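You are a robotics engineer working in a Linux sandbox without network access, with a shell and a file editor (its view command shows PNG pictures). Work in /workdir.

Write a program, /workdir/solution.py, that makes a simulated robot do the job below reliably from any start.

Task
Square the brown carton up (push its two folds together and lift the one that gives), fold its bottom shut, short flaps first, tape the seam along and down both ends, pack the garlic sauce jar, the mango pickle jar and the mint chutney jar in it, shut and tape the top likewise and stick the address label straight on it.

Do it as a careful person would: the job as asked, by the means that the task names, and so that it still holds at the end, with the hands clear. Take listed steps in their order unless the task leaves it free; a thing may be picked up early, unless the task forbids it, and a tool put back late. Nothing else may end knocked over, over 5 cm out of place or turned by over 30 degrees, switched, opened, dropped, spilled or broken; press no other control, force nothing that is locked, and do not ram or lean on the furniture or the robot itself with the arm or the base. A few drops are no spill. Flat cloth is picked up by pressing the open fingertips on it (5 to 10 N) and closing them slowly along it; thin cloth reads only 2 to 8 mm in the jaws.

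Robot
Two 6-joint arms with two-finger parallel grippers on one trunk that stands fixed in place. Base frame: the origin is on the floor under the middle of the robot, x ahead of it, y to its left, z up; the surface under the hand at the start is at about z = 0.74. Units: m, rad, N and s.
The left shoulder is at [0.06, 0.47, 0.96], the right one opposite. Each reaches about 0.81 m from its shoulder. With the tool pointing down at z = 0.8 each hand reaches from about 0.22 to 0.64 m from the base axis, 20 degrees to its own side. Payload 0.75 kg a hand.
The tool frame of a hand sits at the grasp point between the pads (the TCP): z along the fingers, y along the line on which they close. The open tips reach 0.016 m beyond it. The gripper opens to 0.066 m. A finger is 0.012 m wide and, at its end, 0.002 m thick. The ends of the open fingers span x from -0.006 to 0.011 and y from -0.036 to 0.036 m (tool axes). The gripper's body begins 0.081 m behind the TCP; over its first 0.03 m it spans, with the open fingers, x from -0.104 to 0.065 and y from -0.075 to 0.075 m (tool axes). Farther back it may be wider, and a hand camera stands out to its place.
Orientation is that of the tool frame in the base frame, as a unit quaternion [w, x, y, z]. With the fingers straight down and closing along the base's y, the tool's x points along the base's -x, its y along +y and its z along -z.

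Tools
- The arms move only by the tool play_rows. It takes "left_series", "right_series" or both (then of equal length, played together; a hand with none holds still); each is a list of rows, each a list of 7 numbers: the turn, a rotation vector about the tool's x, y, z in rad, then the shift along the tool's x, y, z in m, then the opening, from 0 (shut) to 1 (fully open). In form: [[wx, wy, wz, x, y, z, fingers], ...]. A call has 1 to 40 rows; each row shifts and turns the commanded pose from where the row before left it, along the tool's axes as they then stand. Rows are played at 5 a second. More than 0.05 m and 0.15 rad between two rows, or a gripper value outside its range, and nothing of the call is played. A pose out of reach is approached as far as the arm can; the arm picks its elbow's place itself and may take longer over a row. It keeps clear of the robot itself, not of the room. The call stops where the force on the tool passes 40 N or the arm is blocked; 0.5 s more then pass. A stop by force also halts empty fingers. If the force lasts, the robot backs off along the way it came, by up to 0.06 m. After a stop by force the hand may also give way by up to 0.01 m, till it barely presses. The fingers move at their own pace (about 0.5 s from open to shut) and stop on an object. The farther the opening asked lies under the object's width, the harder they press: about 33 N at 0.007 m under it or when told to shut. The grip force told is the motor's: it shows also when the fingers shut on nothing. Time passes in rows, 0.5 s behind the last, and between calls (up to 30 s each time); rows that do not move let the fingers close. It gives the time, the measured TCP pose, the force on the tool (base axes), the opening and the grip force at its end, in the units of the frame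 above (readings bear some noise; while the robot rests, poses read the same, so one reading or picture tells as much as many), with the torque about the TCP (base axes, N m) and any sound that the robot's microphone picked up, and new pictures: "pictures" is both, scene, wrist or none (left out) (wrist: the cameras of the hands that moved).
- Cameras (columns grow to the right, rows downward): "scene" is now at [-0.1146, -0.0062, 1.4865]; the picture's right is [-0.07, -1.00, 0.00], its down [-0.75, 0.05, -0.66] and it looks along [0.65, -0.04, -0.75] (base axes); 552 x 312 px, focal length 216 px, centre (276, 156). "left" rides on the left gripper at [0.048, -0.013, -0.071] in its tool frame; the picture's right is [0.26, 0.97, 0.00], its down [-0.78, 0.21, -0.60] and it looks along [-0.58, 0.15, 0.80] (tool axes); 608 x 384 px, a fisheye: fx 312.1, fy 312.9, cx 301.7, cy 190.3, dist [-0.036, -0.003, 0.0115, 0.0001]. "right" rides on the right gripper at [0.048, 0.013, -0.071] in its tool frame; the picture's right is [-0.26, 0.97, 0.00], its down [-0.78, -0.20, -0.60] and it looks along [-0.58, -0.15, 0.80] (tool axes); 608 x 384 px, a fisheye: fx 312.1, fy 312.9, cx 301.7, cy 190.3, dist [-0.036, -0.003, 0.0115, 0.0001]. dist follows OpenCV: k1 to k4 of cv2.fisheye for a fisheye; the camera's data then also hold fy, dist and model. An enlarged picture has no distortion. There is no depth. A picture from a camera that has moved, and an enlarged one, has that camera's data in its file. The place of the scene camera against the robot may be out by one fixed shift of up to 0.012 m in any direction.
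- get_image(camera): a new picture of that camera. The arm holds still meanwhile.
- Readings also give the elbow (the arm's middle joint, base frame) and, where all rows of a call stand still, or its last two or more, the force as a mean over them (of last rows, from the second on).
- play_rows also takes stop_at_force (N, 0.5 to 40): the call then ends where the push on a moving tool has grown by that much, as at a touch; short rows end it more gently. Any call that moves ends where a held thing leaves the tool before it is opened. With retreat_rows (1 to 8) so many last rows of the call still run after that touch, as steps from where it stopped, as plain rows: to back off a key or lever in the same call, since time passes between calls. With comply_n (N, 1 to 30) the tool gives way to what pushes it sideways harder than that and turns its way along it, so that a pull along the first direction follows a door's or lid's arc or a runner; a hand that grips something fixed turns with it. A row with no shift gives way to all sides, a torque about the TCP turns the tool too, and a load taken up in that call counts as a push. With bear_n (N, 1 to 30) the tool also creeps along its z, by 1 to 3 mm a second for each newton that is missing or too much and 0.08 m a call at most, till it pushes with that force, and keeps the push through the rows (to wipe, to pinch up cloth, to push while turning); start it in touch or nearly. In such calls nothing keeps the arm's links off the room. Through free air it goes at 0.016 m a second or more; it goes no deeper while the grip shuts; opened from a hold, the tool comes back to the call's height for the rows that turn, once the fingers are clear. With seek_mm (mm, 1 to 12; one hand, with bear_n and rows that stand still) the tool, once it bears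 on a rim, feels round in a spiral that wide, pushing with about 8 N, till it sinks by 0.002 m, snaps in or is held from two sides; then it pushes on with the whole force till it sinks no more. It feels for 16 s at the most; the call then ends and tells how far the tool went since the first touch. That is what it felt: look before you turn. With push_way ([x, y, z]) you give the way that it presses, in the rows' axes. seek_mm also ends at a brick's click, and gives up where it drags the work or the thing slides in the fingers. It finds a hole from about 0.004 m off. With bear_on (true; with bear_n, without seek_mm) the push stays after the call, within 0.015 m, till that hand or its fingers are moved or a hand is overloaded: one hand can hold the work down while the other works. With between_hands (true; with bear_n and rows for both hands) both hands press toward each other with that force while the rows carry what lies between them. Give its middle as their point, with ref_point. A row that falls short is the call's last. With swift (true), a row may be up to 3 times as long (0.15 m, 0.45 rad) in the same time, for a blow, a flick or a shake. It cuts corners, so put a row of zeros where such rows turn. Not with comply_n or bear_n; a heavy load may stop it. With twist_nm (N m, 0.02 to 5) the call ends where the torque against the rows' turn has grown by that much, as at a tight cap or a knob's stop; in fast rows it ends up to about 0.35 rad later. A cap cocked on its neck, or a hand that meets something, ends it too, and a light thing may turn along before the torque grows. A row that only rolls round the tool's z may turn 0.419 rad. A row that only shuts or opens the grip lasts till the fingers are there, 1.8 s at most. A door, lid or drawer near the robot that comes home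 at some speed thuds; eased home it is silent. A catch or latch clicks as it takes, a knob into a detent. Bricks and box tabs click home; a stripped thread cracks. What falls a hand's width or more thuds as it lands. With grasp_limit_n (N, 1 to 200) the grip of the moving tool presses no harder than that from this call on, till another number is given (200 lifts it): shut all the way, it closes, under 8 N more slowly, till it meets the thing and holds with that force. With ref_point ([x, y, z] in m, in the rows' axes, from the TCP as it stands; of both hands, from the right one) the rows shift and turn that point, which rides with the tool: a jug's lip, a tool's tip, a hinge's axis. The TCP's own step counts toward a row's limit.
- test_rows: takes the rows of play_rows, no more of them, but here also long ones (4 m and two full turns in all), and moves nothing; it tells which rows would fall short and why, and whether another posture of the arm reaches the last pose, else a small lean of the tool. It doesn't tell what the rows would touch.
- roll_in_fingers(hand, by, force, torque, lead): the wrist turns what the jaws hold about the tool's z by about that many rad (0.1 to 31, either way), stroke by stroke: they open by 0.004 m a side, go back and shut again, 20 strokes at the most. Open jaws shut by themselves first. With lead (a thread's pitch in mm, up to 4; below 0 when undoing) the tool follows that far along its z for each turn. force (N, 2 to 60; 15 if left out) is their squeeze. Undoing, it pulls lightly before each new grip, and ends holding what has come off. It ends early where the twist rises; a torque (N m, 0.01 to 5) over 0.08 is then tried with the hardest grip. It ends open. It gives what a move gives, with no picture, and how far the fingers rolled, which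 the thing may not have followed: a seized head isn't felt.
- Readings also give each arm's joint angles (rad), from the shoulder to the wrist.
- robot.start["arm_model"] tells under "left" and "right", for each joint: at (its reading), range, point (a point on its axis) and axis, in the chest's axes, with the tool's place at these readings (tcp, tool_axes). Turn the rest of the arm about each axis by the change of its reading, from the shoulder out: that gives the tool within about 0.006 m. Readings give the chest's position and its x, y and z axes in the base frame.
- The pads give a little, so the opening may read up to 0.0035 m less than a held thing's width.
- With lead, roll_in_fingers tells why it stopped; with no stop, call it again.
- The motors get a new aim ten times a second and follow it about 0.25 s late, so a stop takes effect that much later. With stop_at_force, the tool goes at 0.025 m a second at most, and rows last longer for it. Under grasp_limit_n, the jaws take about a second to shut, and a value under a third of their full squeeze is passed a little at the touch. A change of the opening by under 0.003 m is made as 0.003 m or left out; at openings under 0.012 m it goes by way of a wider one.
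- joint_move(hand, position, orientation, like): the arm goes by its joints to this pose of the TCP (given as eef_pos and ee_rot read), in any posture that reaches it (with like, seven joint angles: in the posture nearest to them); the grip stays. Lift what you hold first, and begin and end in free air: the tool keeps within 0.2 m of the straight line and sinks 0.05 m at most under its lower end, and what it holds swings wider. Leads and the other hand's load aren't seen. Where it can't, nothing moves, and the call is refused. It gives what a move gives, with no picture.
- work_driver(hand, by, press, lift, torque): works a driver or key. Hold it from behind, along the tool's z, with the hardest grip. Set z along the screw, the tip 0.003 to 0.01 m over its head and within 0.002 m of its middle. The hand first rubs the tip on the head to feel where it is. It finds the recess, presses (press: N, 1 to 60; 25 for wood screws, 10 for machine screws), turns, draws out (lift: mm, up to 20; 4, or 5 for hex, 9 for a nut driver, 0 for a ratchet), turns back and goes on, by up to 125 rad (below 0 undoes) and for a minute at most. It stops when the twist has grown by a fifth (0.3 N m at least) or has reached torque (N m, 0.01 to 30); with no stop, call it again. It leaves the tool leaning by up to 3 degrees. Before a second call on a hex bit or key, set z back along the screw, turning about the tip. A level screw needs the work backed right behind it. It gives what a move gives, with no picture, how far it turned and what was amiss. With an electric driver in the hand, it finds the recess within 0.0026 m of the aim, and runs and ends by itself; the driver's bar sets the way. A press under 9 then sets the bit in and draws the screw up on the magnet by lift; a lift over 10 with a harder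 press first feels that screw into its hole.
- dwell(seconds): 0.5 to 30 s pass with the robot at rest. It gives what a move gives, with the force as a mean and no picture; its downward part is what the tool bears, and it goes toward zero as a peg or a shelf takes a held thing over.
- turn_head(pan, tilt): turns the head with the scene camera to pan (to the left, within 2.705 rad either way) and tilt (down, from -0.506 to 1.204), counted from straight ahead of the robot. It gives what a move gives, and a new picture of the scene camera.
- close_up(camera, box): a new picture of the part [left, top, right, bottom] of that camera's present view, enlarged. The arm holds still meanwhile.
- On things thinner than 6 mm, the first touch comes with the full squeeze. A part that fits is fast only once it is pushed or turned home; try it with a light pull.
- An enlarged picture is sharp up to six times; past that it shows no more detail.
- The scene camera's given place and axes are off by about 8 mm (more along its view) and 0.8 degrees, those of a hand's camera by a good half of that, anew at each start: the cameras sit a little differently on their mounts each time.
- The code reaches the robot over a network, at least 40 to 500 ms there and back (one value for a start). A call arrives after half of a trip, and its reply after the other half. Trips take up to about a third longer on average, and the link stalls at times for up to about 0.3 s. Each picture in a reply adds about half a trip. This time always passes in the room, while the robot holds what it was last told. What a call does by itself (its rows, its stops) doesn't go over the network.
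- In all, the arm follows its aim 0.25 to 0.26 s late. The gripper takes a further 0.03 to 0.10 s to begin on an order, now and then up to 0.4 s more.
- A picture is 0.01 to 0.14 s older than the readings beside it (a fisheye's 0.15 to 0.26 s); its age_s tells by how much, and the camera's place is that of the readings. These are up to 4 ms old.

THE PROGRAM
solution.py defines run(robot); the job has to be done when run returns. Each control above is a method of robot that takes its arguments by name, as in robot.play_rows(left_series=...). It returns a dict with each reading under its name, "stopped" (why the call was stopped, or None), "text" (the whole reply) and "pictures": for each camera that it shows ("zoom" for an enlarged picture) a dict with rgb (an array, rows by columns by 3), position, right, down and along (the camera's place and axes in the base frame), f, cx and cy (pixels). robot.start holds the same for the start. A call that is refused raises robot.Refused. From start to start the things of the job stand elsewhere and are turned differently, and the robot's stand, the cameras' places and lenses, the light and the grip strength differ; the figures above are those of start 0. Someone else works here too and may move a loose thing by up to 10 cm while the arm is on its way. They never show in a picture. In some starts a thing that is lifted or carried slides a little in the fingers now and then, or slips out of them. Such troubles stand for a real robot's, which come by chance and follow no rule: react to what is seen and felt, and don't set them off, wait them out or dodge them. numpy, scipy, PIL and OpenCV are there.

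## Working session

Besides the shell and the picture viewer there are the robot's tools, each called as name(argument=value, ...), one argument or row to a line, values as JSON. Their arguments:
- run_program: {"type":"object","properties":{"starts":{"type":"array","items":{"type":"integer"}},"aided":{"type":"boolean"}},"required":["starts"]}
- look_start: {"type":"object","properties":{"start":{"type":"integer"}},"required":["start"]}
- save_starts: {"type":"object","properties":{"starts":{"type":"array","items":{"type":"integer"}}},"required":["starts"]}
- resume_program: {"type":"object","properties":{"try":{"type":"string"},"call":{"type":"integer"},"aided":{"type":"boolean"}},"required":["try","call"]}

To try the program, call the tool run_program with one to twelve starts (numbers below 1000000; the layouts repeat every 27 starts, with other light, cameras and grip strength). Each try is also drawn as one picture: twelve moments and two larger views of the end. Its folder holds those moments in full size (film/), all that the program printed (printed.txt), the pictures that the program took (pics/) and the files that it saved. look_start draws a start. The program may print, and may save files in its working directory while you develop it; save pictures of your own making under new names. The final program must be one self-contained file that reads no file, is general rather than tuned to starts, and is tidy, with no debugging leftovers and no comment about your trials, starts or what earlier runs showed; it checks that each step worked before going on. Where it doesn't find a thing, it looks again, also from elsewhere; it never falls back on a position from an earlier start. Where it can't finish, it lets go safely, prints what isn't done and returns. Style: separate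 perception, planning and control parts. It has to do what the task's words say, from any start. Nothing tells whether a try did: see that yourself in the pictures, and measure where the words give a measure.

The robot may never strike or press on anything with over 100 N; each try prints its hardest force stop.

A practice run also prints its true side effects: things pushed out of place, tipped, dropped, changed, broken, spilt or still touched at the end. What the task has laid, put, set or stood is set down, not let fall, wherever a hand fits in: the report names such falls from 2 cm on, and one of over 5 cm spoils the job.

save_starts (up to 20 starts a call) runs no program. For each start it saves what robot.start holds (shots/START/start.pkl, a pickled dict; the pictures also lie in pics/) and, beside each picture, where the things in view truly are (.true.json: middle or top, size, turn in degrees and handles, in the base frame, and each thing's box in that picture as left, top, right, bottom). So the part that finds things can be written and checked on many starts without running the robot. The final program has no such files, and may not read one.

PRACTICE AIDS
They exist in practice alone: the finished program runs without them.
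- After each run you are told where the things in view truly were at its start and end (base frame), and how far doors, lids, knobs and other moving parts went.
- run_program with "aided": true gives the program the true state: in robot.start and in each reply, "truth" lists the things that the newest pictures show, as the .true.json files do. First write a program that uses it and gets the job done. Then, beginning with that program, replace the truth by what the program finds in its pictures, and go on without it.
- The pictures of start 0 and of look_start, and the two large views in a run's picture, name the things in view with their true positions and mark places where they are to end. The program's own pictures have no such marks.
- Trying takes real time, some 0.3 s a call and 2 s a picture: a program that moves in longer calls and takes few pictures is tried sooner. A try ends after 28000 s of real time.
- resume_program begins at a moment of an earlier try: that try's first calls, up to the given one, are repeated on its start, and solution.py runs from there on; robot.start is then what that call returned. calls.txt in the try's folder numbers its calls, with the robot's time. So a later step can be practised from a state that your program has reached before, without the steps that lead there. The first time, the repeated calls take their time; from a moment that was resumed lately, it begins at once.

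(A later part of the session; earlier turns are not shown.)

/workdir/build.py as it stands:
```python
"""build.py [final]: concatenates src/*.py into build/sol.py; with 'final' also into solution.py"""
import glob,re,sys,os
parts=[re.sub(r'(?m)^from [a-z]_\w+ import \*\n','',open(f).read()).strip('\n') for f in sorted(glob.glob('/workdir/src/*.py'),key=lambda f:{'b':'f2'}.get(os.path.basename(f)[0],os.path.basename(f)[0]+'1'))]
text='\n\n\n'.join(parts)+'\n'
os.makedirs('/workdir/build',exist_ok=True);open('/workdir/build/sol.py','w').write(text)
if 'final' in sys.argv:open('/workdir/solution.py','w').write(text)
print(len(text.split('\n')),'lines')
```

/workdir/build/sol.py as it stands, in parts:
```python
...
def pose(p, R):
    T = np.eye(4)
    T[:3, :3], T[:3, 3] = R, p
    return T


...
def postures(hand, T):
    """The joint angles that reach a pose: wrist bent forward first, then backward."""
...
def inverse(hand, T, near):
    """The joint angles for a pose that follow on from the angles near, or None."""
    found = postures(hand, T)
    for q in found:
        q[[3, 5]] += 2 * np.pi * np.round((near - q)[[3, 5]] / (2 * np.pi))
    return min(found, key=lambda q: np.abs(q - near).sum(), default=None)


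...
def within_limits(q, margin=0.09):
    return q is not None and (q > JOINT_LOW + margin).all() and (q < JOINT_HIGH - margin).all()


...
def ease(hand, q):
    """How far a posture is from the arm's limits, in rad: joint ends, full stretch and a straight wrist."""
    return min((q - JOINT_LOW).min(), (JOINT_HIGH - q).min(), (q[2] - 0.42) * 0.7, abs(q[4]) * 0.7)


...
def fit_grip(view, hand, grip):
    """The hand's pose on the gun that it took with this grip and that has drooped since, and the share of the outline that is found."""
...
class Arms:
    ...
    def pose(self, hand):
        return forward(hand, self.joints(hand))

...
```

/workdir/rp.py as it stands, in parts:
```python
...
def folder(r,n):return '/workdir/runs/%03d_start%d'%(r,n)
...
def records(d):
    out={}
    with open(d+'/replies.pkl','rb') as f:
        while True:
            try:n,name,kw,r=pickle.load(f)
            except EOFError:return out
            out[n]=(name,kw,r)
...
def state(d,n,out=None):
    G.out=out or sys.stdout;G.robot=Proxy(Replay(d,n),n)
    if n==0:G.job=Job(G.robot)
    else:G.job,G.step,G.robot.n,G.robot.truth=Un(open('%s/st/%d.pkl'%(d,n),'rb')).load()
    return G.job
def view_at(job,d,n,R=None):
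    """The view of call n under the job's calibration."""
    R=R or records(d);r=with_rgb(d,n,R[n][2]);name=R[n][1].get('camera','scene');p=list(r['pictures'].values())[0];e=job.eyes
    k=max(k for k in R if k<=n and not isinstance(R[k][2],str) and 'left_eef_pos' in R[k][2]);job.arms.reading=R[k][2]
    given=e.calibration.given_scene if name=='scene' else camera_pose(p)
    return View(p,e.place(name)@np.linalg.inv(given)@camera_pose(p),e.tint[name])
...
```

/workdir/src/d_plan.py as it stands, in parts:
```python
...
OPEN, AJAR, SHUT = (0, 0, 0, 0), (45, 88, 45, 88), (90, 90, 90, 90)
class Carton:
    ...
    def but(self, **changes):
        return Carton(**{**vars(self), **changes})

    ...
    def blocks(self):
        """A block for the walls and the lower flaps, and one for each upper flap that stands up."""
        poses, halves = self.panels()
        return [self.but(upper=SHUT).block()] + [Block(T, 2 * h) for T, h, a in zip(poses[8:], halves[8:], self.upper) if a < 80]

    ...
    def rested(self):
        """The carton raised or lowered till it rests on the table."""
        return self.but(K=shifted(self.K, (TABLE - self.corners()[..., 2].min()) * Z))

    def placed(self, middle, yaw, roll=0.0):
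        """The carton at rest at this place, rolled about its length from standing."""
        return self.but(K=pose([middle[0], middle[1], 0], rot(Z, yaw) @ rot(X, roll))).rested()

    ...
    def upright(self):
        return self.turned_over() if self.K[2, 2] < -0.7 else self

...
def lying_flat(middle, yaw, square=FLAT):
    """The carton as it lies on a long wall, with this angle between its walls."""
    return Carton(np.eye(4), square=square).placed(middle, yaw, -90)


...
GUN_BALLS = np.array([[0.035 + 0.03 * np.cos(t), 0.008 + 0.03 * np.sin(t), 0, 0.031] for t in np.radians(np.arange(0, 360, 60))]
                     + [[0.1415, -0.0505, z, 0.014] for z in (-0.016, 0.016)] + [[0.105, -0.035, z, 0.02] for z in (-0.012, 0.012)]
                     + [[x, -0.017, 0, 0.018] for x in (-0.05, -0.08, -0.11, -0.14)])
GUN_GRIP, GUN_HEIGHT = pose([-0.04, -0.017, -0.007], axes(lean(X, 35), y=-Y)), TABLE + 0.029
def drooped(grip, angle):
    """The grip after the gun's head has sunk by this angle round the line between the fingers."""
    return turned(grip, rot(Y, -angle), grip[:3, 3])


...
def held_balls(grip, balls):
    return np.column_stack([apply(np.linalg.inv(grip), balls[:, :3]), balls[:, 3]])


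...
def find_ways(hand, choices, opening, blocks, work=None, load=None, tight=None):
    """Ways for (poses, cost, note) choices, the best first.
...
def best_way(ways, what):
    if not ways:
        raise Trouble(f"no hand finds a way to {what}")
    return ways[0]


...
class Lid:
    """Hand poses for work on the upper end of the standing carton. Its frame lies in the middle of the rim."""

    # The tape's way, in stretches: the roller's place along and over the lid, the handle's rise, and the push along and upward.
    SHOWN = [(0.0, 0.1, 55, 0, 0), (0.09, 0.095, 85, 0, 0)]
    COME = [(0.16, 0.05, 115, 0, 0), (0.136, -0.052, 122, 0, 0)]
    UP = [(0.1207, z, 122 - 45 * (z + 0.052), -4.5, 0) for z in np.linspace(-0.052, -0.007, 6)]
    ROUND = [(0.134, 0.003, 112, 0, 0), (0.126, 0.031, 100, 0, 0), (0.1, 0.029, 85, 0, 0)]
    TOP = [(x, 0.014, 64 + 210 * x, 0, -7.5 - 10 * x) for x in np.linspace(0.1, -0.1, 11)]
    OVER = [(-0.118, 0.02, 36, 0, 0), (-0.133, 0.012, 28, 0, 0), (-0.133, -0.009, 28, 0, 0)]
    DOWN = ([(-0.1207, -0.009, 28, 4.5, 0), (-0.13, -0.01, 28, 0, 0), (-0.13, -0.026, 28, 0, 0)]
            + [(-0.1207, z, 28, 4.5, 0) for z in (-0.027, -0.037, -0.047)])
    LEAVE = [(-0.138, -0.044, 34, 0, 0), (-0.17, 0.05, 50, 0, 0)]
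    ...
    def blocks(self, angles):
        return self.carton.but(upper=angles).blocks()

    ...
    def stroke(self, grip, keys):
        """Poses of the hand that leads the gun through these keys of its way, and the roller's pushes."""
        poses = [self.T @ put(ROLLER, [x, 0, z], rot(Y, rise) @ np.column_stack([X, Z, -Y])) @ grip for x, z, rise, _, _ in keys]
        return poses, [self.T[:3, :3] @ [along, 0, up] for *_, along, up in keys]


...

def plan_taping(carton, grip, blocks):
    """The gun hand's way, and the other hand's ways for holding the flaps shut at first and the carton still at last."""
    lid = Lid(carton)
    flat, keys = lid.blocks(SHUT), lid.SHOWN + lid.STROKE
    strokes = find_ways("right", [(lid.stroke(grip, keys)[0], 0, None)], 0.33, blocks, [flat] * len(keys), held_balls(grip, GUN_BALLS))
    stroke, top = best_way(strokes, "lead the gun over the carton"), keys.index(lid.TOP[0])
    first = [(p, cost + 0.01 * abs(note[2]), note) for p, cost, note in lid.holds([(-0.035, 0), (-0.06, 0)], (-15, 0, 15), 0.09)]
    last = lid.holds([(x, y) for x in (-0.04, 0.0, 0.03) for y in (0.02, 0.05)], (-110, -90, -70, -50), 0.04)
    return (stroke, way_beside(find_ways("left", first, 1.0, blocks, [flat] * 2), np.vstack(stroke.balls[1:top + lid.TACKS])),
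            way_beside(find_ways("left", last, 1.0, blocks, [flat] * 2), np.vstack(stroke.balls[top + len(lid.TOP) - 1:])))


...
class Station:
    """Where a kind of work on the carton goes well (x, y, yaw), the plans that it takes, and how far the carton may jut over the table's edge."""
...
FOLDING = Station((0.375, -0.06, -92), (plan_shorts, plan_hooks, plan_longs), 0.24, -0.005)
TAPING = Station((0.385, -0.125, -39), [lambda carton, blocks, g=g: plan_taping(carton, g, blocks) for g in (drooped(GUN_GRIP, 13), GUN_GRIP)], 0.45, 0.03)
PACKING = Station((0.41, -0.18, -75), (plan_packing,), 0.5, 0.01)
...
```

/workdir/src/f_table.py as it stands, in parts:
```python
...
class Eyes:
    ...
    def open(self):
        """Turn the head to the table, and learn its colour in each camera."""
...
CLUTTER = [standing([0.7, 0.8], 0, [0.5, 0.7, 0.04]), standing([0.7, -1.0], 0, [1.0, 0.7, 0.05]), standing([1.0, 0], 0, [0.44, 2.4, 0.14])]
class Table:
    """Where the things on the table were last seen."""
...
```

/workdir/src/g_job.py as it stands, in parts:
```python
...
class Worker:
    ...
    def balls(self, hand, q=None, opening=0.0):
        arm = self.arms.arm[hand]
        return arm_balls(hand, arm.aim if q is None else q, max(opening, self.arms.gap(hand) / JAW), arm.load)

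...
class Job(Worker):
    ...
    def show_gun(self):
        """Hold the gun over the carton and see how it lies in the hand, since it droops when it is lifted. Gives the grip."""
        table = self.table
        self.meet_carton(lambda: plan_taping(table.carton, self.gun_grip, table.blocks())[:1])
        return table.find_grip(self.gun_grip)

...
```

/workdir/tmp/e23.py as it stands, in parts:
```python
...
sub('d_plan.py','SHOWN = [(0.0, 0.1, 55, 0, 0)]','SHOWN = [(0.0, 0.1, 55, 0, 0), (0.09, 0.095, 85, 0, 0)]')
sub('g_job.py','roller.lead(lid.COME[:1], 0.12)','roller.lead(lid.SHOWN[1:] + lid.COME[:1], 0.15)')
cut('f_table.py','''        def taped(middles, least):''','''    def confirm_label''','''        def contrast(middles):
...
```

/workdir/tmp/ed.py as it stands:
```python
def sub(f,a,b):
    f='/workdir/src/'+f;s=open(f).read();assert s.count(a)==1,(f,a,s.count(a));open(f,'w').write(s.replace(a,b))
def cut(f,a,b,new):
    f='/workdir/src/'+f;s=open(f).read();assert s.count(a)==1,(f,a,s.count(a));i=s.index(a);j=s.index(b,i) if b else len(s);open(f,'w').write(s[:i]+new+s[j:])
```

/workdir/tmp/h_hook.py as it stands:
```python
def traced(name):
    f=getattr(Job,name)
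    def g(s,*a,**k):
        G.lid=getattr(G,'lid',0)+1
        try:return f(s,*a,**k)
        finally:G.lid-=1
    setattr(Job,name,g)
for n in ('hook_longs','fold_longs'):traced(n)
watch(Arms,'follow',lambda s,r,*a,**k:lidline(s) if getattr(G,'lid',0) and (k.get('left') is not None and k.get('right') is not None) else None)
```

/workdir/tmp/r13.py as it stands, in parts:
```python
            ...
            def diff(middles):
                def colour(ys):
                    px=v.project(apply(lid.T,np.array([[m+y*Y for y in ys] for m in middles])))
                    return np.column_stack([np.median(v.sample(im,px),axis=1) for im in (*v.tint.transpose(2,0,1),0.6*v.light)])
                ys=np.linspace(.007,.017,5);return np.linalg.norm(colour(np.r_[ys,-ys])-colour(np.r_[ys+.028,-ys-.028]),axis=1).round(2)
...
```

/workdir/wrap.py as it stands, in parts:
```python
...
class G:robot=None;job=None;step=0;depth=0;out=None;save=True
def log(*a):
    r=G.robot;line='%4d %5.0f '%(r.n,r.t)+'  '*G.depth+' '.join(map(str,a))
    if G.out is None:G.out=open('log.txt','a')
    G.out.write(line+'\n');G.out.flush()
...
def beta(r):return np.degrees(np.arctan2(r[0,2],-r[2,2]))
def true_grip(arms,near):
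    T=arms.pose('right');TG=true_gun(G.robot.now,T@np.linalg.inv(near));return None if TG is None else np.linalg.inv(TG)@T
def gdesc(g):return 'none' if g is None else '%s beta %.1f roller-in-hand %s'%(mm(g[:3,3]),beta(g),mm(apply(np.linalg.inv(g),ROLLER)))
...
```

```bash
cd /workdir; for n in 0 1 3 4 21 22 23 26; do echo "--$n"; ls -la --time-style=full-iso tmp/dry$n/log.txt | cut -c30-60; grep -n "PRINT\|\[[0-9]*s\]\|CRASH" tmp/dry$n/log.txt | cut -c1-150| head -14; tail -n 2 tmp/dry$n/log.txt | cut -c1-150; done
```

```text
--0
 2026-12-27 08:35:44.185921010 
27:  51   134   place [(385 -95 861) y-39.0 sq97 stands up[45, 88, 45, 88] lo[0, 0, 0, 0] 0.768] [8s]
39: 105   266 lay_strip (6, 6) [3s]
101: 220   573   place [(370 -140 792) y-53.0 sq83 stands up[45, 88, 45, 88] lo[90, 90, 90, 90] 0.5863] [23s]
122: 305   792 PRINT The carton is packed, taped and labelled.
 293   762 > start r:(150,15,1):0.85
 305   792 PRINT The carton is packed, taped and labelled.
--1
 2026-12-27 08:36:26.565922559 
31:  57   148   place [(385 -155 861) y-53.0 sq97 stands up[45, 88, 45, 88] lo[0, 0, 0, 0] 0.3192] [10s]
105: 225   587   place [(400 -140 792) y-53.0 sq83 stands up[45, 88, 45, 88] lo[90, 90, 90, 90] 0.1736] [34s]
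112: 237   617   place [(400 -140 792) y-53.0 sq83 stands up[45, 88, 45, 88] lo[90, 90, 90, 90] 0.1736] [35s]
134: 322   835 PRINT The carton is packed, taped and labelled.
 310   805 > start r:(150,15,1):0.85
 322   835 PRINT The carton is packed, taped and labelled.
--3
 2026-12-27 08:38:04.373926134 
31:  57   153   place [(385 -95 861) y-39.0 sq97 stands up[45, 88, 45, 88] lo[0, 0, 0, 0] 0.768] [9s]
43: 111   281 lay_strip (6, 6) [3s]
105: 225   585   place [(400 -140 792) y-53.0 sq83 stands up[45, 88, 45, 88] lo[90, 90, 90, 90] 0.1736] [61s]
112: 238   624   place [(370 -140 792) y-53.0 sq83 stands up[45, 88, 45, 88] lo[90, 90, 90, 90] 0.5863] [28s]
133: 322   838 PRINT The carton is packed, taped and labelled.
 310   808 > start r:(150,15,1):0.85
 322   838 PRINT The carton is packed, taped and labelled.
--4
 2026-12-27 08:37:23.501924640 
5:   3     5   place [(440 -155 746) y-77.0 sq2 lies up[0, 0, 0, 0] lo[0, 0, 0, 0] 0.2246] [3s]
31:  57   151   place [(370 -155 861) y-53.0 sq97 stands up[45, 88, 45, 88] lo[0, 0, 0, 0] 0.5938] [15s]
101: 213   565   place [(370 -140 792) y-53.0 sq83 stands up[45, 88, 45, 88] lo[90, 90, 90, 90] 0.5863] [18s]
122: 296   773 PRINT The carton is packed, taped and labelled.
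 284   743 > start r:(150,15,1):0.85
 296   773 PRINT The carton is packed, taped and labelled.
--21
 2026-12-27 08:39:02.405928255 
31:  57   152   place [(385 -95 861) y-39.0 sq97 stands up[45, 88, 45, 88] lo[0, 0, 0, 0] 0.768] [7s]
105: 228   594   place [(370 -140 792) y-53.0 sq83 stands up[45, 88, 45, 88] lo[90, 90, 90, 90] 0.5863] [23s]
126: 312   812 PRINT The carton is packed, taped and labelled.
 300   782 > start r:(150,15,1):0.85
 312   812 PRINT The carton is packed, taped and labelled.
--22
 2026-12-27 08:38:23.781926843 
31:  57   147   place [(385 -155 861) y-53.0 sq97 stands up[45, 88, 45, 88] lo[0, 0, 0, 0] 0.3192] [18s]
101: 215   571   place [(370 -140 792) y-53.0 sq83 stands up[45, 88, 45, 88] lo[90, 90, 90, 90] 0.5863] [19s]
122: 299   788 PRINT The carton is packed, taped and labelled.
 287   758 > start r:(150,15,1):0.85
 299   788 PRINT The carton is packed, taped and labelled.
--23
 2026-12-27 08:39:22.777928999 
31:  58   156   place [(385 -95 861) y-39.0 sq97 stands up[45, 88, 45, 88] lo[0, 0, 0, 0] 0.768] [8s]
 119   307 carton (385 -95 861) y-39.0 sq97 stands up[90, 90, 90, 90] lo[0, 0, 0, 0]
 119   307 == turning the carton over
--26
 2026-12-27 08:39:06.785928415 
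5:   3     5   place [(455 -170 746) y-77.0 sq2 lies up[0, 0, 0, 0] lo[0, 0, 0, 0] -1] [5s]
12:  16    45   place [(425 -200 746) y-70.0 sq2 lies up[0, 0, 0, 0] lo[0, 0, 0, 0] 0.3526] [5s]
38:  70   189   place [(370 -155 861) y-53.0 sq97 stands up[45, 88, 45, 88] lo[0, 0, 0, 0] 0.5938] [16s]
 228   610 == taping the top
 228   610 > bring TAPING
```

```bash
cd /workdir/tmp; cat > t2.py <<'E'
import sys;sys.path.insert(0,'/workdir')
from rp import *
top=int(sys.argv[1])
def carton(x,y,yaw):
    c=lying_flat([0.45,-0.1],-90).but(square=90.).placed((x,y),yaw,180).upright()
    return c.but(lower=np.full(4,90.)).rested() if top else c
t0=time.time()
for yaw in (-32,-42,-52,-62):
    for x in (0.36,0.39,0.42):
        row=[]
        for y in (-0.17,-0.14,-0.11,-0.08):
            c=carton(x,y,yaw);s=''
            for b in (0,13):
                try:s+='%s '%'/'.join('%2.0f'%(w.merit*10) for w in plan_taping(c,drooped(GUN_GRIP,b),CLUTTER))
                except Trouble as e:s+='   --    '
            row.append(s)
        print(yaw,x,' | '.join(row),flush=True)
print(time.time()-t0)
E
(python3 t2.py 1 > t2a.txt & python3 t2.py 0 > t2b.txt; wait); echo top; cat t2a.txt; echo bottom; cat t2b.txt; grep -n "def way_beside" -A12 ../src/d_plan.py
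```

```text
top
-32 0.36    --       --     |    --     3/ 8/ 8  |    --     3/ 8/ 8  |    --     3/ 8/ 9 
-32 0.39    --     8/ 8/ 7  |    --     8/ 8/ 8  |    --     7/ 8/ 8  |    --     5/ 8/ 8 
-32 0.42    --       --     |    --       --     |    --       --     |    --       --    
-42 0.36    --     6/ 8/ 6  |    --     6/ 8/ 8  |    --     6/ 8/ 8  |    --     6/ 8/ 8 
-42 0.39    --    10/ 8/ 6  |    --    10/ 8/ 6  |    --    10/ 8/ 8  |    --    10/ 8/ 8 
-42 0.42    --    10/ 8/ 2  |    --    10/ 8/ 6  |    --    10/ 8/ 6  |    --    10/ 8/ 8 
-52 0.36    --    10/ 8/ 4  |  7/ 8/ 6  9/ 8/ 6  |    --       --     |    --       --    
-52 0.39    --    10/ 8/-1  |    --    10/ 8/ 4  |  7/ 8/ 6    --     |    --       --    
-52 0.42    --    10/ 6/-4  |    --    10/ 6/-1  |  7/ 7/ 4    --     |  4/ 6/ 6    --    
-62 0.36    --       --     |    --       --     |    --       --     |    --       --    
-62 0.39    --       --     |    --       --     |    --       --     |    --       --    
-62 0.42    --       --     |    --       --     |    --       --     |    --       --    
45.14494276046753
bottom
-32 0.36    --     8/ 8/ 8  |    --     7/ 8/ 8  |    --     6/ 8/ 8  |    --     3/ 8/ 8 
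-32 0.39    --       --     |    --       --     |    --       --     | 10/ 8/ 8    --    
-32 0.42    --       --     |    --       --     |    --       --     |    --       --    
-42 0.36    --    10/ 8/ 7  |    --    10/ 8/ 8  | 10/ 8/ 8 10/ 8/ 8  | 10/ 8/ 8    --    
-42 0.39    --    10/ 8/ 6  |    --    10/ 8/ 7  | 10/ 8/ 8 10/ 8/ 8  | 10/ 8/ 8  0/ 8/ 8 
-42 0.42    --     5/ 8/ 4  |    --     5/ 8/ 6  | 10/ 8/ 7  4/ 8/ 7  | 10/ 8/ 8  1/ 8/ 8 
-52 0.36 10/ 8/ 6 10/ 8/ 6  | 10/ 8/ 6  1/ 8/ 6  |  9/ 8/ 7    --     |    --       --    
-52 0.39 10/ 8/-1 10/ 8/-1  | 10/ 8/ 6  2/ 8/ 6  |  9/ 7/ 6    --     |    --       --    
-52 0.42 10/ 8/-1 10/ 8/-1  | 10/ 7/-1  1/ 7/-1  |  9/ 7/ 6    --     |    --       --    
-62 0.36    --       --     |    --       --     |    --       --     |    --       --    
-62 0.39 10/ 7/-9    --     |    --       --     |    --       --     |    --       --    
-62 0.42    --       --     |    --       --     |    --       --     |    --       --    
48.0472948551178
212:def way_beside(ways, balls):
213-    """The best of these ways that keeps clear of the other arm's balls."""
214-    for way in ways:
215-        way.merit += min(ball_gap(np.vstack(way.balls), balls) / 0.03 - 1, 0)
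216-    ways = [way for way in best_first(ways) if ball_gap(np.vstack(way.balls), balls) > 0.005]
217-    if not ways:
218-        raise Trouble("the hands are in each other's way")
219-    return ways[0]
220-
221-
222-class Tube:
223-    """Hand poses for squaring the lying carton up. Its frame lies on the table at the left fold, with x toward the right one."""
224-
```

```bash
cd /workdir/tmp; cat > t3.py <<'E'
import sys;sys.path.insert(0,'/workdir')
from rp import *
np.set_printoptions(precision=2)
def carton(x,y,yaw,top):
    c=lying_flat([0.45,-0.1],-90).but(square=90.).placed((x,y),yaw,180).upright()
    return c.but(lower=np.full(4,90.)).rested() if top else c
print(JOINT_LOW,JOINT_HIGH)
for x,y,yaw,top,b in((0.39,-0.11,-42,1,0),(0.39,-0.14,-42,0,0),(0.39,-0.08,-52,1,13),(0.39,-0.11,-32,0,13)):
    lid=Lid(carton(x,y,yaw,top));poses=lid.stroke(drooped(GUN_GRIP,b),lid.SHOWN+lid.STROKE)[0];print(x,y,yaw,top,b)
    for q in postures('right',poses[0]):
        P=[q]
        for T in poses[1:]:
            q=inverse('right',T,P[-1])
            if q is None:print('none at',len(P));break
            P.append(q)
        P=np.array(P);d=np.abs(np.diff(P,axis=0)).max(1);print('  jump',d.max().round(2),d.argmax(),'lo',P.min(0),'hi',P.max(0),[i for i,q in enumerate(P) if not within_limits(q)][:12],'ease',np.round(min(ease('right',q) for q in P),2))
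        if d.max()>1.2:print(P[max(d.argmax()-1,0):d.argmax()+3])
E
python3 t3.py; grep -n "def ease" -A10 ../src/*.py | cut -d- -f3-
```

```text
[-3.05 -1.81  0.04 -3.05 -1.83 -3.05] [3.05 1.22 3.11 3.05 2.2  3.05]
0.39 -0.11 -42 1 0
  jump 1.43 0 lo [ 0.06 -0.04  1.37 -1.45  0.23 -1.3 ] hi [1.68 0.75 1.97 1.33 1.3  1.01] [] ease 0.16
[[ 1.23  0.01  1.74 -1.06  0.79  0.62]
 [ 0.54 -0.04  1.7   0.37  0.56 -0.56]
 [ 0.07  0.39  1.41  1.07  1.01 -0.99]]
  jump 1.43 0 lo [ 0.06 -0.04  1.37  1.69 -1.3  -4.44] hi [ 1.68  0.75  1.97  4.47 -0.23 -2.13] [1, 2, 3, 4, 5, 6, 7, 8, 9, 10, 11, 12] ease -1.42
[[ 1.23  0.01  1.74  2.08 -0.79 -2.52]
 [ 0.54 -0.04  1.7   3.51 -0.56 -3.7 ]
 [ 0.07  0.39  1.41  4.21 -1.01 -4.13]]
0.39 -0.14 -42 0 0
  jump 1.25 0 lo [-0.   -0.15  1.24 -1.42  0.44 -1.11] hi [1.69 0.53 1.89 1.2  1.32 0.91] [] ease 0.31
[[ 1.2  -0.09  1.64 -0.89  0.88  0.36]
 [ 0.46 -0.08  1.52  0.36  0.8  -0.55]
 [ 0.01  0.35  1.24  0.98  1.18 -0.82]]
  jump 1.25 0 lo [-0.   -0.15  1.24  1.72 -1.32 -4.26] hi [ 1.69  0.53  1.89  4.34 -0.44 -2.23] [1, 2, 3, 4, 5, 6, 7, 8, 9, 10, 11, 12] ease -1.28
[[ 1.2  -0.09  1.64  2.26 -0.88 -2.78]
 [ 0.46 -0.08  1.52  3.5  -0.8  -3.69]
 [ 0.01  0.35  1.24  4.12 -1.18 -3.96]]
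0.39 -0.08 -52 1 13
none at 24
  jump 0.91 1 lo [ 0.1   0.05  0.75 -1.04  0.61 -1.01] hi [1.51 0.84 1.72 1.1  1.52 0.72] [] ease 0.23
none at 24
  jump 0.91 1 lo [ 0.1   0.05  0.75  2.1  -1.52 -4.15] hi [ 1.51  0.84  1.72  4.25 -0.61 -2.42] [1, 2, 3, 4, 5, 6, 7, 8, 9, 10, 11, 12] ease -1.19
0.39 -0.11 -32 0 13
none at 2
  jump 0.95 0 lo [ 0.53  0.01  1.07 -0.68  1.07 -0.52] hi [1.22 0.18 1.42 0.27 1.2  0.1 ] [] ease 0.45
none at 2
  jump 0.95 0 lo [ 0.53  0.01  1.07  2.46 -1.2  -3.66] hi [ 1.22  0.18  1.42  3.41 -1.07 -3.05] [0, 1] ease -0.61
../src/c_space.py:80:def ease(hand, q):
    """How far a posture is from the arm's limits, in rad: joint ends, full stretch and a straight wrist."""
    return min((q - JOINT_LOW).min(), (JOINT_HIGH - q).min(), (q[2] - 0.42) * 0.7, abs(q[4]) * 0.7)


def joint_paths(hand, poses):
    """The unbroken joint paths through a list of poses, one for each way of the wrist."""
    found = []
    for q in postures(hand, poses[0]):
        path = [q]
        for T in poses[1:]:
```

```bash
cd /workdir/tmp; cat > e24.py <<'E'
from ed import *
sub('d_plan.py','SHOWN = [(0.0, 0.1, 55, 0, 0), (0.09, 0.095, 85, 0, 0)]','SHOWN = [(0.0, 0.1, 55, 0, 0), (0.04, 0.1, 68, 0, 0), (0.1, 0.09, 88, 0, 0)]')
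cut('d_plan.py','def plan_taping','''    first = [(p''','''def plan_stroke(carton, grip, blocks):
    """The gun hand's way over the carton."""
    lid = Lid(carton)
    poses = lid.stroke(grip, lid.SHOWN + lid.STROKE)[0]
    ways = find_ways("right", [(poses, 0, None)], 0.33, blocks, [lid.blocks(SHUT)] * len(poses), held_balls(grip, GUN_BALLS))
    return [best_way(ways, "lead the gun over the carton")]


def plan_taping(carton, grip, blocks):
    """The gun hand's way, and the other hand's ways for holding the flaps shut at first and the carton still at last."""
    lid, (stroke,) = Lid(carton), plan_stroke(carton, grip, blocks)
    flat, top = lid.blocks(SHUT), (lid.SHOWN + lid.STROKE).index(lid.TOP[0])
''')
sub('d_plan.py','np.vstack(stroke.balls[1:top + lid.TACKS])','np.vstack(stroke.balls[len(lid.SHOWN):top + lid.TACKS])')
sub('d_plan.py','''TAPING = Station((0.385, -0.125, -39), [lambda carton, blocks, g=g: plan_taping(carton, g, blocks) for g in (drooped(GUN_GRIP, 13), GUN_GRIP)], 0.45, 0.03)''',
'''TAPING = Station((0.385, -0.12, -42), [lambda carton, blocks, plan=plan, droop=droop: plan(carton, drooped(GUN_GRIP, droop), blocks)
                                       for plan, droop in ((plan_stroke, 14), (plan_stroke, 0), (plan_taping, 7))], 0.45, 0.03)''')
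sub('g_job.py','plan_taping(table.carton, self.gun_grip, table.blocks())[:1])','plan_stroke(table.carton, self.gun_grip, table.blocks()))')
E
python3 e24.py; cd ..; python3 build.py; cd tmp; cat > t2.py <<'E'
import sys;sys.path.insert(0,'/workdir')
from rp import *
top=int(sys.argv[1])
def carton(x,y,yaw):
    c=lying_flat([0.45,-0.1],-90).but(square=90.).placed((x,y),yaw,180).upright()
    return c.but(lower=np.full(4,90.)).rested() if top else c
t0=time.time()
for yaw in (-35,-42,-49,-56):
    for x in (0.36,0.385,0.41):
        row=[]
        for y in (-0.18,-0.15,-0.12,-0.09,-0.06):
            c=carton(x,y,yaw);s=''
            for b in (0,14):
                try:s+='%2.0f '%(plan_stroke(c,drooped(GUN_GRIP,b),CLUTTER)[0].merit*10)
                except Trouble as e:s+='-- '
            row.append(s)
        print(yaw,'%.3f'%x,' | '.join(row),flush=True)
print(time.time()-t0)
E
(python3 t2.py 1 > t2a.txt & python3 t2.py 0 > t2b.txt; wait); echo top; cat t2a.txt; echo bottom; cat t2b.txt
```

```text
2653 lines
top
-35 0.360  4  4  |  4  4  |  4  4  |  4  4  |  4  4 
-35 0.385  5  8  |  5  8  |  5  8  |  6  8  |  7  8 
-35 0.410  4  6  |  5  5  |  6  4  |  6  2  |  7 -- 
-42 0.360 --  6  | --  6  |  6  6  |  6  6  |  6 -- 
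-42 0.385  6 10  |  6 10  |  6 10  |  7 10  |  7  1 
-42 0.410  5 10  |  6 10  |  6 10  |  7 10  |  7  2 
-49 0.360 -- 10  |  6 10  |  7  8  |  7 --  | -- -- 
-49 0.385 -- 10  |  6 10  |  7  8  |  7 --  |  3 -- 
-49 0.410  6 10  |  7 10  |  7  9  |  7 --  |  4 -- 
-56 0.360  7 10  |  6  3  | -- --  | -- --  | -- -- 
-56 0.385  7 10  |  6  4  |  7 --  | -- --  | -- -- 
-56 0.410  6 10  |  7  4  |  7 --  | -- --  | -- -- 
1.4629449844360352
bottom
-35 0.360 10 10  | 10 10  | 10 10  | 10  9  | 10  7 
-35 0.385 10  2  | 10  2  | 10  0  | 10 --  | 10 -- 
-35 0.410 10 --  | 10 --  | 10 --  |  9 --  |  8 -- 
-42 0.360 10 10  | 10 10  | 10 10  | 10  3  | 10 -- 
-42 0.385 10 10  | 10 10  | 10 10  | 10  4  | 10 -- 
-42 0.410 10  7  | 10  7  | 10  7  | 10  4  | 10 -- 
-49 0.360 10 10  | 10 10  | 10 --  |  8 --  | -- -- 
-49 0.385 10 10  | 10 10  | 10 --  |  8 --  | -- -- 
-49 0.410 10 10  | 10 10  | 10 --  |  8 --  | -- -- 
-56 0.360 10  8  | 10 --  |  4 --  | -- --  | -- -- 
-56 0.385 10  8  | 10 --  |  4 --  | -- --  | -- -- 
-56 0.410 10  7  | 10 --  |  4 --  | -- --  | -- -- 
1.3447575569152832
```

```bash
cd /workdir/tmp; python3 - <<'E'
from ed import *
sub('d_plan.py','Station((0.385, -0.12, -42)','Station((0.385, -0.135, -43)')
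E
cat >> h_hook.py <<'E'
_fg=Table.find_grip
def fg(s,g):
    try:r=_fg(s,g)
    except Trouble as e:log('GRIP TROUBLE',e);r=None
    t=true_grip(s.eyes.arms,g)
    if t is not None and (r is None or abs(beta(r)-beta(t))>3):
        log('GRIP OVERRIDDEN',gdesc(t));return drooped(g,beta(t)-beta(g))
    return r if r is not None else drooped(g,7)
Table.find_grip=fg
E
cd ..; python3 build.py; python3 - <<'E'
from wrap import *
print(beta(GUN_GRIP),beta(drooped(GUN_GRIP,10)))
E
echo '{"hook":"/workdir/tmp/h_hook.py","troubles":4,"limit":1350}' > cfg.json; cat solution.py; (timeout 200 python3 dry.py 0 > tmp/d1.txt 2>&1 &  timeout 200 python3 dry.py 1 > tmp/d2.txt 2>&1; wait); cat tmp/d1.txt tmp/d2.txt | cut -c1-200; grep -h "place" tmp/dry[01]/log.txt | cut -c1-140
cat > tmp/t4.py <<'E'
import sys;sys.path.insert(0,'/workdir')
from rp import *
# does fit_grip run at all? use a scene picture of run 085 with the gun in hand
d=folder(85,221);R=records(d);L=open(d+'/log.txt').read().split('\n')
k0=[int(l.split()[0]) for l in L if 'grasp right tape gun' in l][1]
k=[k for k in R if k>k0 and R[k][0]=='close_up'][0]
st=max(k1 for k1 in map(lambda f:int(f[:-4]),os.listdir(d+'/st')) if k1<=k);job=state(d,st);v=view_at(job,d,k);G.robot.now=R[k][2]['truth']
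t=time.time();g,share=fit_grip(v,job.arms.pose('right'),GUN_GRIP);print(gdesc(g),share,time.time()-t);print(gdesc(true_grip(job.arms,g)))
E
python3 tmp/t4.py
```

```text
2653 lines
35.0 45.0
import sys
sys.path.insert(0, '/workdir')
from wrap import run
layout 0
08:41:34 [303] The carton is packed, taped and labelled.
steps 0:6 1:57 2:134 3:290 4:330 5:502 6:571 7:736 8:788 cpu 27 08:42:01
layout 1
08:41:35 [307] The carton is packed, taped and labelled.
steps 0:5 1:72 2:148 3:304 4:345 5:516 6:584 7:745 8:797 cpu 29 08:42:04
  30    57   place [(375 -60 861) y-92.0 sq83 lies up[0, 0, 0, 0] lo[0, 0, 0, 0] 0.4891] 
  51   134   place [(385 -135 861) y-43.0 sq97 stands up[45, 88, 45, 88] lo[0, 0, 0, 0] 0.7] 
 115   308   place [(410 -180 792) y-75.0 sq97 lies up[90, 90, 90, 90] lo[0, 0, 0, 0] 1] 
 198   502   place [(375 -60 792) y-92.0 sq83 stands up[0, 0, 0, 0] lo[90, 90, 90, 90] 0.4891] 
 219   571   place [(385 -135 792) y-43.0 sq83 stands up[45, 88, 45, 88] lo[90, 90, 90, 90] 0.6063] 
   3     5   place [(485 -140 746) y-77.0 sq2 lies up[0, 0, 0, 0] lo[0, 0, 0, 0] 0.298] 
  36    72   place [(360 -90 861) y-92.0 sq83 lies up[0, 0, 0, 0] lo[0, 0, 0, 0] 0.4891] 
  57   148   place [(385 -135 861) y-43.0 sq97 stands up[45, 88, 45, 88] lo[0, 0, 0, 0] 0.7] 
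 121   323   place [(410 -180 792) y-75.0 sq97 lies up[90, 90, 90, 90] lo[0, 0, 0, 0] 0.6204] 
 204   516   place [(360 -90 792) y-92.0 sq83 stands up[0, 0, 0, 0] lo[90, 90, 90, 90] 0.4891] 
 225   584   place [(385 -135 792) y-43.0 sq83 stands up[45, 88, 45, 88] lo[90, 90, 90, 90] 0.6063] 
(-40 -17 -7) beta 35.0 roller-in-hand (153 34 98) 0.0 0.06294775009155273
(-38 -16 -11) beta 36.0 roller-in-hand (151 35 97)
```

run_program(
  starts=[216,217,218,219,220,221,223,225,228,233,238,242],
  aided=true,
)

```text
start 216: the program ran to its end; ended at 608 s after 275 calls; force stops 0; side effects: none; picture: runs/086_start216/film.png
truly, at the start (base frame, m): brown carton middle [0.442, -0.068, 0.742], turned -69.0 degrees; garlic sauce jar middle [0.42, 0.348, 0.782], turned -90.0 degrees; brown carton inside top [0.401, -0.085, 0.813], turned -69.0 degrees; mango pickle jar middle [0.42, 0.268, 0.782], turned -90.0 degrees; mint chutney jar middle [0.42, 0.188, 0.782], turned -90.0 degrees; address label middle [0.56, 0.224, 0.815], turned -101.0 degrees; brown carton left bottom flap middle [0.353, -0.066, 0.748], turned to 0.0 degrees (shut 90.0, open 0.0); brown carton front bottom flap middle [0.362, -0.1, 0.742], turned to 0.0 degrees (shut 90.0, open 0.0); brown carton left wall middle [0.429, -0.036, 0.748], turned to 2.0 degrees (shut 90.0, open 0.0); brown carton left top flap middle [0.506, -0.005, 0.748], turned to 0.0 degrees (shut 90.0, open 0.0); brown carton back bottom flap middle [0.413, -0.23, 0.751], turned to 0.0 degrees (shut 90.0, open 0.0); brown carton front top flap middle [0.523, -0.037, 0.742], turned to 0.0 degrees (shut 90.0, open 0.0); brown carton back wall middle [0.494, -0.199, 0.751], turned to 178.0 degrees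 (shut 90.0, open 0.0); preserves board middle [0.42, 0.268, 0.744], turned -90.0 degrees; brown carton back top flap middle [0.574, -0.167, 0.751], turned to 0.0 degrees (shut 90.0, open 0.0); label feeder middle [0.592, 0.217, 0.777], turned -101.0 degrees
truly, at the end (base frame, m): brown carton middle [0.287, -0.033, 0.861], turned -114.0 degrees; garlic sauce jar middle [0.42, 0.348, 0.782], turned -90.0 degrees; brown carton inside top [0.353, -0.062, 0.906], turned -114.0 degrees; mango pickle jar middle [0.42, 0.268, 0.782], turned -90.0 degrees; mint chutney jar middle [0.42, 0.188, 0.782], turned -90.0 degrees; address label middle [0.56, 0.224, 0.815], turned -101.0 degrees; brown carton right wall middle [0.309, -0.16, 0.861], turned to 88.9 degrees (shut 90.0, open 0.0); brown carton right bottom flap middle [0.324, -0.128, 0.913], turned to 82.5 degrees (shut 90.0, open 0.0); brown carton left bottom flap middle [0.381, 0.003, 0.911], turned to 85.8 degrees (shut 90.0, open 0.0); brown carton back bottom flap middle [0.409, -0.089, 0.947], turned to 15.3 degrees (shut 90.0, open 0.0); brown carton left wall middle [0.396, 0.035, 0.861], turned to 88.9 degrees (shut 90.0, open 0.0); red tape gun middle [0.477, -0.486, 0.769], turned 16.0 degrees; brown carton right top flap middle [0.309, -0.16, 0.779], turned to -0.0 degrees (shut 90.0, open 0.0); brown carton front bottom flap middle [0.304, -0.04, 0.943], turned to 30.2 degrees (shut 90.0, open 0.0); brown carton back wall middle [0.417, -0.093, 0.861], turned to 91.1 degrees (shut 90.0, open 0.0); label feeder middle [0.592, 0.217, 0.777], turned -101.0 degrees
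truly, parts that move: brown carton left bottom flap turns from 90 (shut) to 0 (open) degrees: 0 at the start, 0 to 92.8 on the way, 85.8 at the end; brown carton front bottom flap turns from 90 (shut) to 0 (open) degrees: 0 at the start, 0 to 41.5 on the way, 30.2 at the end; brown carton left wall turns from 90 (shut) to 0 (open) degrees: 2 at the start, 2 to 135 on the way, 88.9 at the end; brown carton left top flap turns from 90 (shut) to 0 (open) degrees: 0 at the start, 0 to 0 on the way, 0 at the end; brown carton back bottom flap turns from 90 (shut) to 0 (open) degrees: 0 at the start, -0.6 to 27.2 on the way, 15.3 at the end; brown carton front top flap turns from 90 (shut) to 0 (open) degrees: 0 at the start, -3.8 to 1.9 on the way, 1.7 at the end; brown carton back wall turns from 90 (shut) to 0 (open) degrees: 178 at the start, 45 to 178 on the way, 91.1 at the end; brown carton back top flap turns from 90 (shut) to 0 (open) degrees: 0 at the start, -1.7 to 1.4 on the way, -1.7 at the end
08:43:14 [220] Trouble in folding the bottom shut: the flaps do not stay down
[272] Trouble in folding the bottom shut: a pose was out of reach
[273] Trouble in folding the bottom shut: the left hand cannot reach [0.492 0.206 1.262]
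[274] Trouble in folding the bottom shut: the left hand cannot reach [0.492 0.206 1.262]
[275] Trouble in folding the bottom shut: the left hand cannot reach [0.492 0.206 1.245]
steps 0:153 1:223 cpu 50 08:58:48

start 217: the program ran to its end; ended at 1328 s after 700 calls; force stops 0; side effects: none; picture: runs/086_start217/film.png
truly, at the start (base frame, m): garlic sauce jar middle [0.437, 0.245, 0.782], turned -115.0 degrees; brown carton inside top [0.431, -0.105, 0.813], turned -97.0 degrees; mango pickle jar middle [0.403, 0.172, 0.782], turned -115.0 degrees; mint chutney jar middle [0.369, 0.1, 0.782], turned -115.0 degrees; address label middle [0.591, 0.178, 0.815], turned -105.0 degrees; brown carton front bottom flap middle [0.389, -0.1, 0.742], turned to 0.0 degrees (shut 90.0, open 0.0); brown carton left bottom flap middle [0.397, -0.065, 0.748], turned to 0.0 degrees (shut 90.0, open 0.0); brown carton back bottom flap middle [0.372, -0.238, 0.751], turned to 0.0 degrees (shut 90.0, open 0.0); brown carton left wall middle [0.479, -0.075, 0.748], turned to 2.0 degrees (shut 90.0, open 0.0); brown carton back wall middle [0.458, -0.249, 0.751], turned to 178.0 degrees (shut 90.0, open 0.0); preserves board middle [0.403, 0.172, 0.744], turned -115.0 degrees; brown carton left top flap middle [0.561, -0.085, 0.748], turned to 0.0 degrees (shut 90.0, open 0.0); brown carton front top flap middle [0.561, -0.121, 0.742], turned to 0.0 degrees (shut 90.0, open 0.0); brown carton back top flap middle [0.544, -0.259, 0.751], turned to 0.0 degrees (shut 90.0, open 0.0)
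truly, at the end (base frame, m): brown carton middle [0.361, -0.079, 0.792], turned -126.0 degrees; garlic sauce jar middle [0.367, -0.02, 0.78], turned -157.0 degrees; mint chutney jar middle [0.29, -0.025, 0.776], turned 56.0 degrees; address label middle [0.591, 0.178, 0.815], turned -105.0 degrees; striped tea towel middle [0.016, 0.63, 0.987], its own corners [[0.157, 0.637, 0.862], [-0.118, 0.643, 0.861], [-0.118, 0.621, 0.87], [0.156, 0.625, 0.869]], 6% lying open; brown carton right top flap middle [0.26, -0.096, 0.847], turned to 77.0 degrees (shut 90.0, open 0.0); red tape gun middle [0.464, -0.537, 0.769], turned 17.0 degrees; brown carton right wall middle [0.24, -0.125, 0.792], turned to 89.6 degrees (shut 90.0, open 0.0); brown carton front top flap middle [0.353, -0.074, 0.878], turned to 14.5 degrees (shut 90.0, open 0.0); preserves board middle [0.403, 0.173, 0.744], turned -115.0 degrees
truly, parts that move: brown carton front bottom flap turns from 90 (shut) to 0 (open) degrees: 0 at the start, 0 to 90.3 on the way, 90 at the end; brown carton left bottom flap turns from 90 (shut) to 0 (open) degrees: 0 at the start, 0 to 90 on the way, 89.7 at the end; brown carton back bottom flap turns from 90 (shut) to 0 (open) degrees: 0 at the start, -1.2 to 90.3 on the way, 90 at the end; brown carton left wall turns from 90 (shut) to 0 (open) degrees: 2 at the start, 2 to 135 on the way, 89.6 at the end; brown carton back wall turns from 90 (shut) to 0 (open) degrees: 178 at the start, 45 to 178 on the way, 90.4 at the end; brown carton left top flap turns from 90 (shut) to 0 (open) degrees: 0 at the start, 0 to 83.2 on the way, 79.3 at the end; brown carton front top flap turns from 90 (shut) to 0 (open) degrees: 0 at the start, -1.2 to 25.2 on the way, 14.5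 at the end; brown carton back top flap turns from 90 (shut) to 0 (open) degrees: 0 at the start, -0.9 to 30.5 on the way, 11.9 at the end
08:42:49 [161] Trouble in folding the bottom shut: a pose was out of reach
[296] Trouble in folding the bottom shut: the flaps do not stay down
[339] Trouble in taping the bottom: the tape gun has slipped out of the right hand
[501] Trouble in packing the jars: the mango pickle jar is not to be seen
[700] Trouble in folding the top shut: the carton is not to be seen as it should be
steps 0:143 1:226 2:662 3:863 4:911 5:1155 cpu 107 09:18:31

start 218: the program ran to its end; ended at 1201 s after 572 calls; force stops 3, the hardest at 40 N; side effects: none; picture: runs/086_start218/film.png
truly, at the start (base frame, m): garlic sauce jar middle [0.422, 0.124, 0.782], turned 80.0 degrees; brown carton inside top [0.453, -0.123, 0.813], turned -84.0 degrees; mango pickle jar middle [0.435, 0.202, 0.782], turned 80.0 degrees; mint chutney jar middle [0.449, 0.281, 0.782], turned 80.0 degrees; address label middle [0.618, 0.12, 0.815], turned -68.0 degrees; brown carton left bottom flap middle [0.412, -0.092, 0.748], turned to 0.0 degrees (shut 90.0, open 0.0); brown carton front bottom flap middle [0.412, -0.127, 0.742], turned to 0.0 degrees (shut 90.0, open 0.0); brown carton left wall middle [0.494, -0.083, 0.748], turned to 2.0 degrees (shut 90.0, open 0.0); brown carton back bottom flap middle [0.426, -0.266, 0.751], turned to 0.0 degrees (shut 90.0, open 0.0); brown carton back wall middle [0.512, -0.257, 0.751], turned to 178.0 degrees (shut 90.0, open 0.0); brown carton left top flap middle [0.576, -0.075, 0.748], turned to 0.0 degrees (shut 90.0, open 0.0); brown carton front top flap middle [0.584, -0.11, 0.742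], turned to 0.0 degrees (shut 90.0, open 0.0); preserves board middle [0.435, 0.202, 0.744], turned 80.0 degrees; brown carton back top flap middle [0.598, -0.249, 0.751], turned to 0.0 degrees (shut 90.0, open 0.0)
truly, at the end (base frame, m): brown carton middle [0.482, -0.16, 0.792], turned -74.0 degrees; garlic sauce jar middle [0.381, -0.19, 0.777], turned -22.0 degrees; brown carton inside top [0.413, -0.18, 0.748], turned -74.0 degrees; mango pickle jar middle [0.435, 0.202, 0.782], turned 80.0 degrees; mint chutney jar middle [0.449, 0.281, 0.782], turned 80.0 degrees; address label middle [0.618, 0.12, 0.815], turned -68.0 degrees; brown carton back top flap middle [0.345, -0.2, 0.879], turned to 1.1 degrees (shut 90.0, open 0.0); brown carton front top flap middle [0.482, -0.16, 0.879], turned to 0.1 degrees (shut 90.0, open 0.0); brown carton right top flap middle [0.442, -0.283, 0.875], turned to 0.0 degrees (shut 90.0, open 0.0); brown carton left top flap middle [0.384, -0.077, 0.875], turned to 0.0 degrees (shut 90.0, open 0.0); brown carton back wall middle [0.344, -0.2, 0.792], turned to 90.3 degrees (shut 90.0, open 0.0); brown carton right wall middle [0.442, -0.283, 0.792], turned to 89.7 degrees (shut 90.0, open 0.0); brown carton left wall middle [0.384, -0.077, 0.792], turned to 89.7 degrees (shut 90.0, open 0.0); brown carton back bottom flap middle [0.379, -0.19, 0.742], turned to 90.1 degrees (shut 90.0, open 0.0); brown carton right bottom flap middle [0.432, -0.249, 0.745], turned to 89.7 degrees (shut 90.0, open 0.0); brown carton left bottom flap middle [0.394, -0.111, 0.745], turned to 89.7 degrees (shut 90.0, open 0.0)
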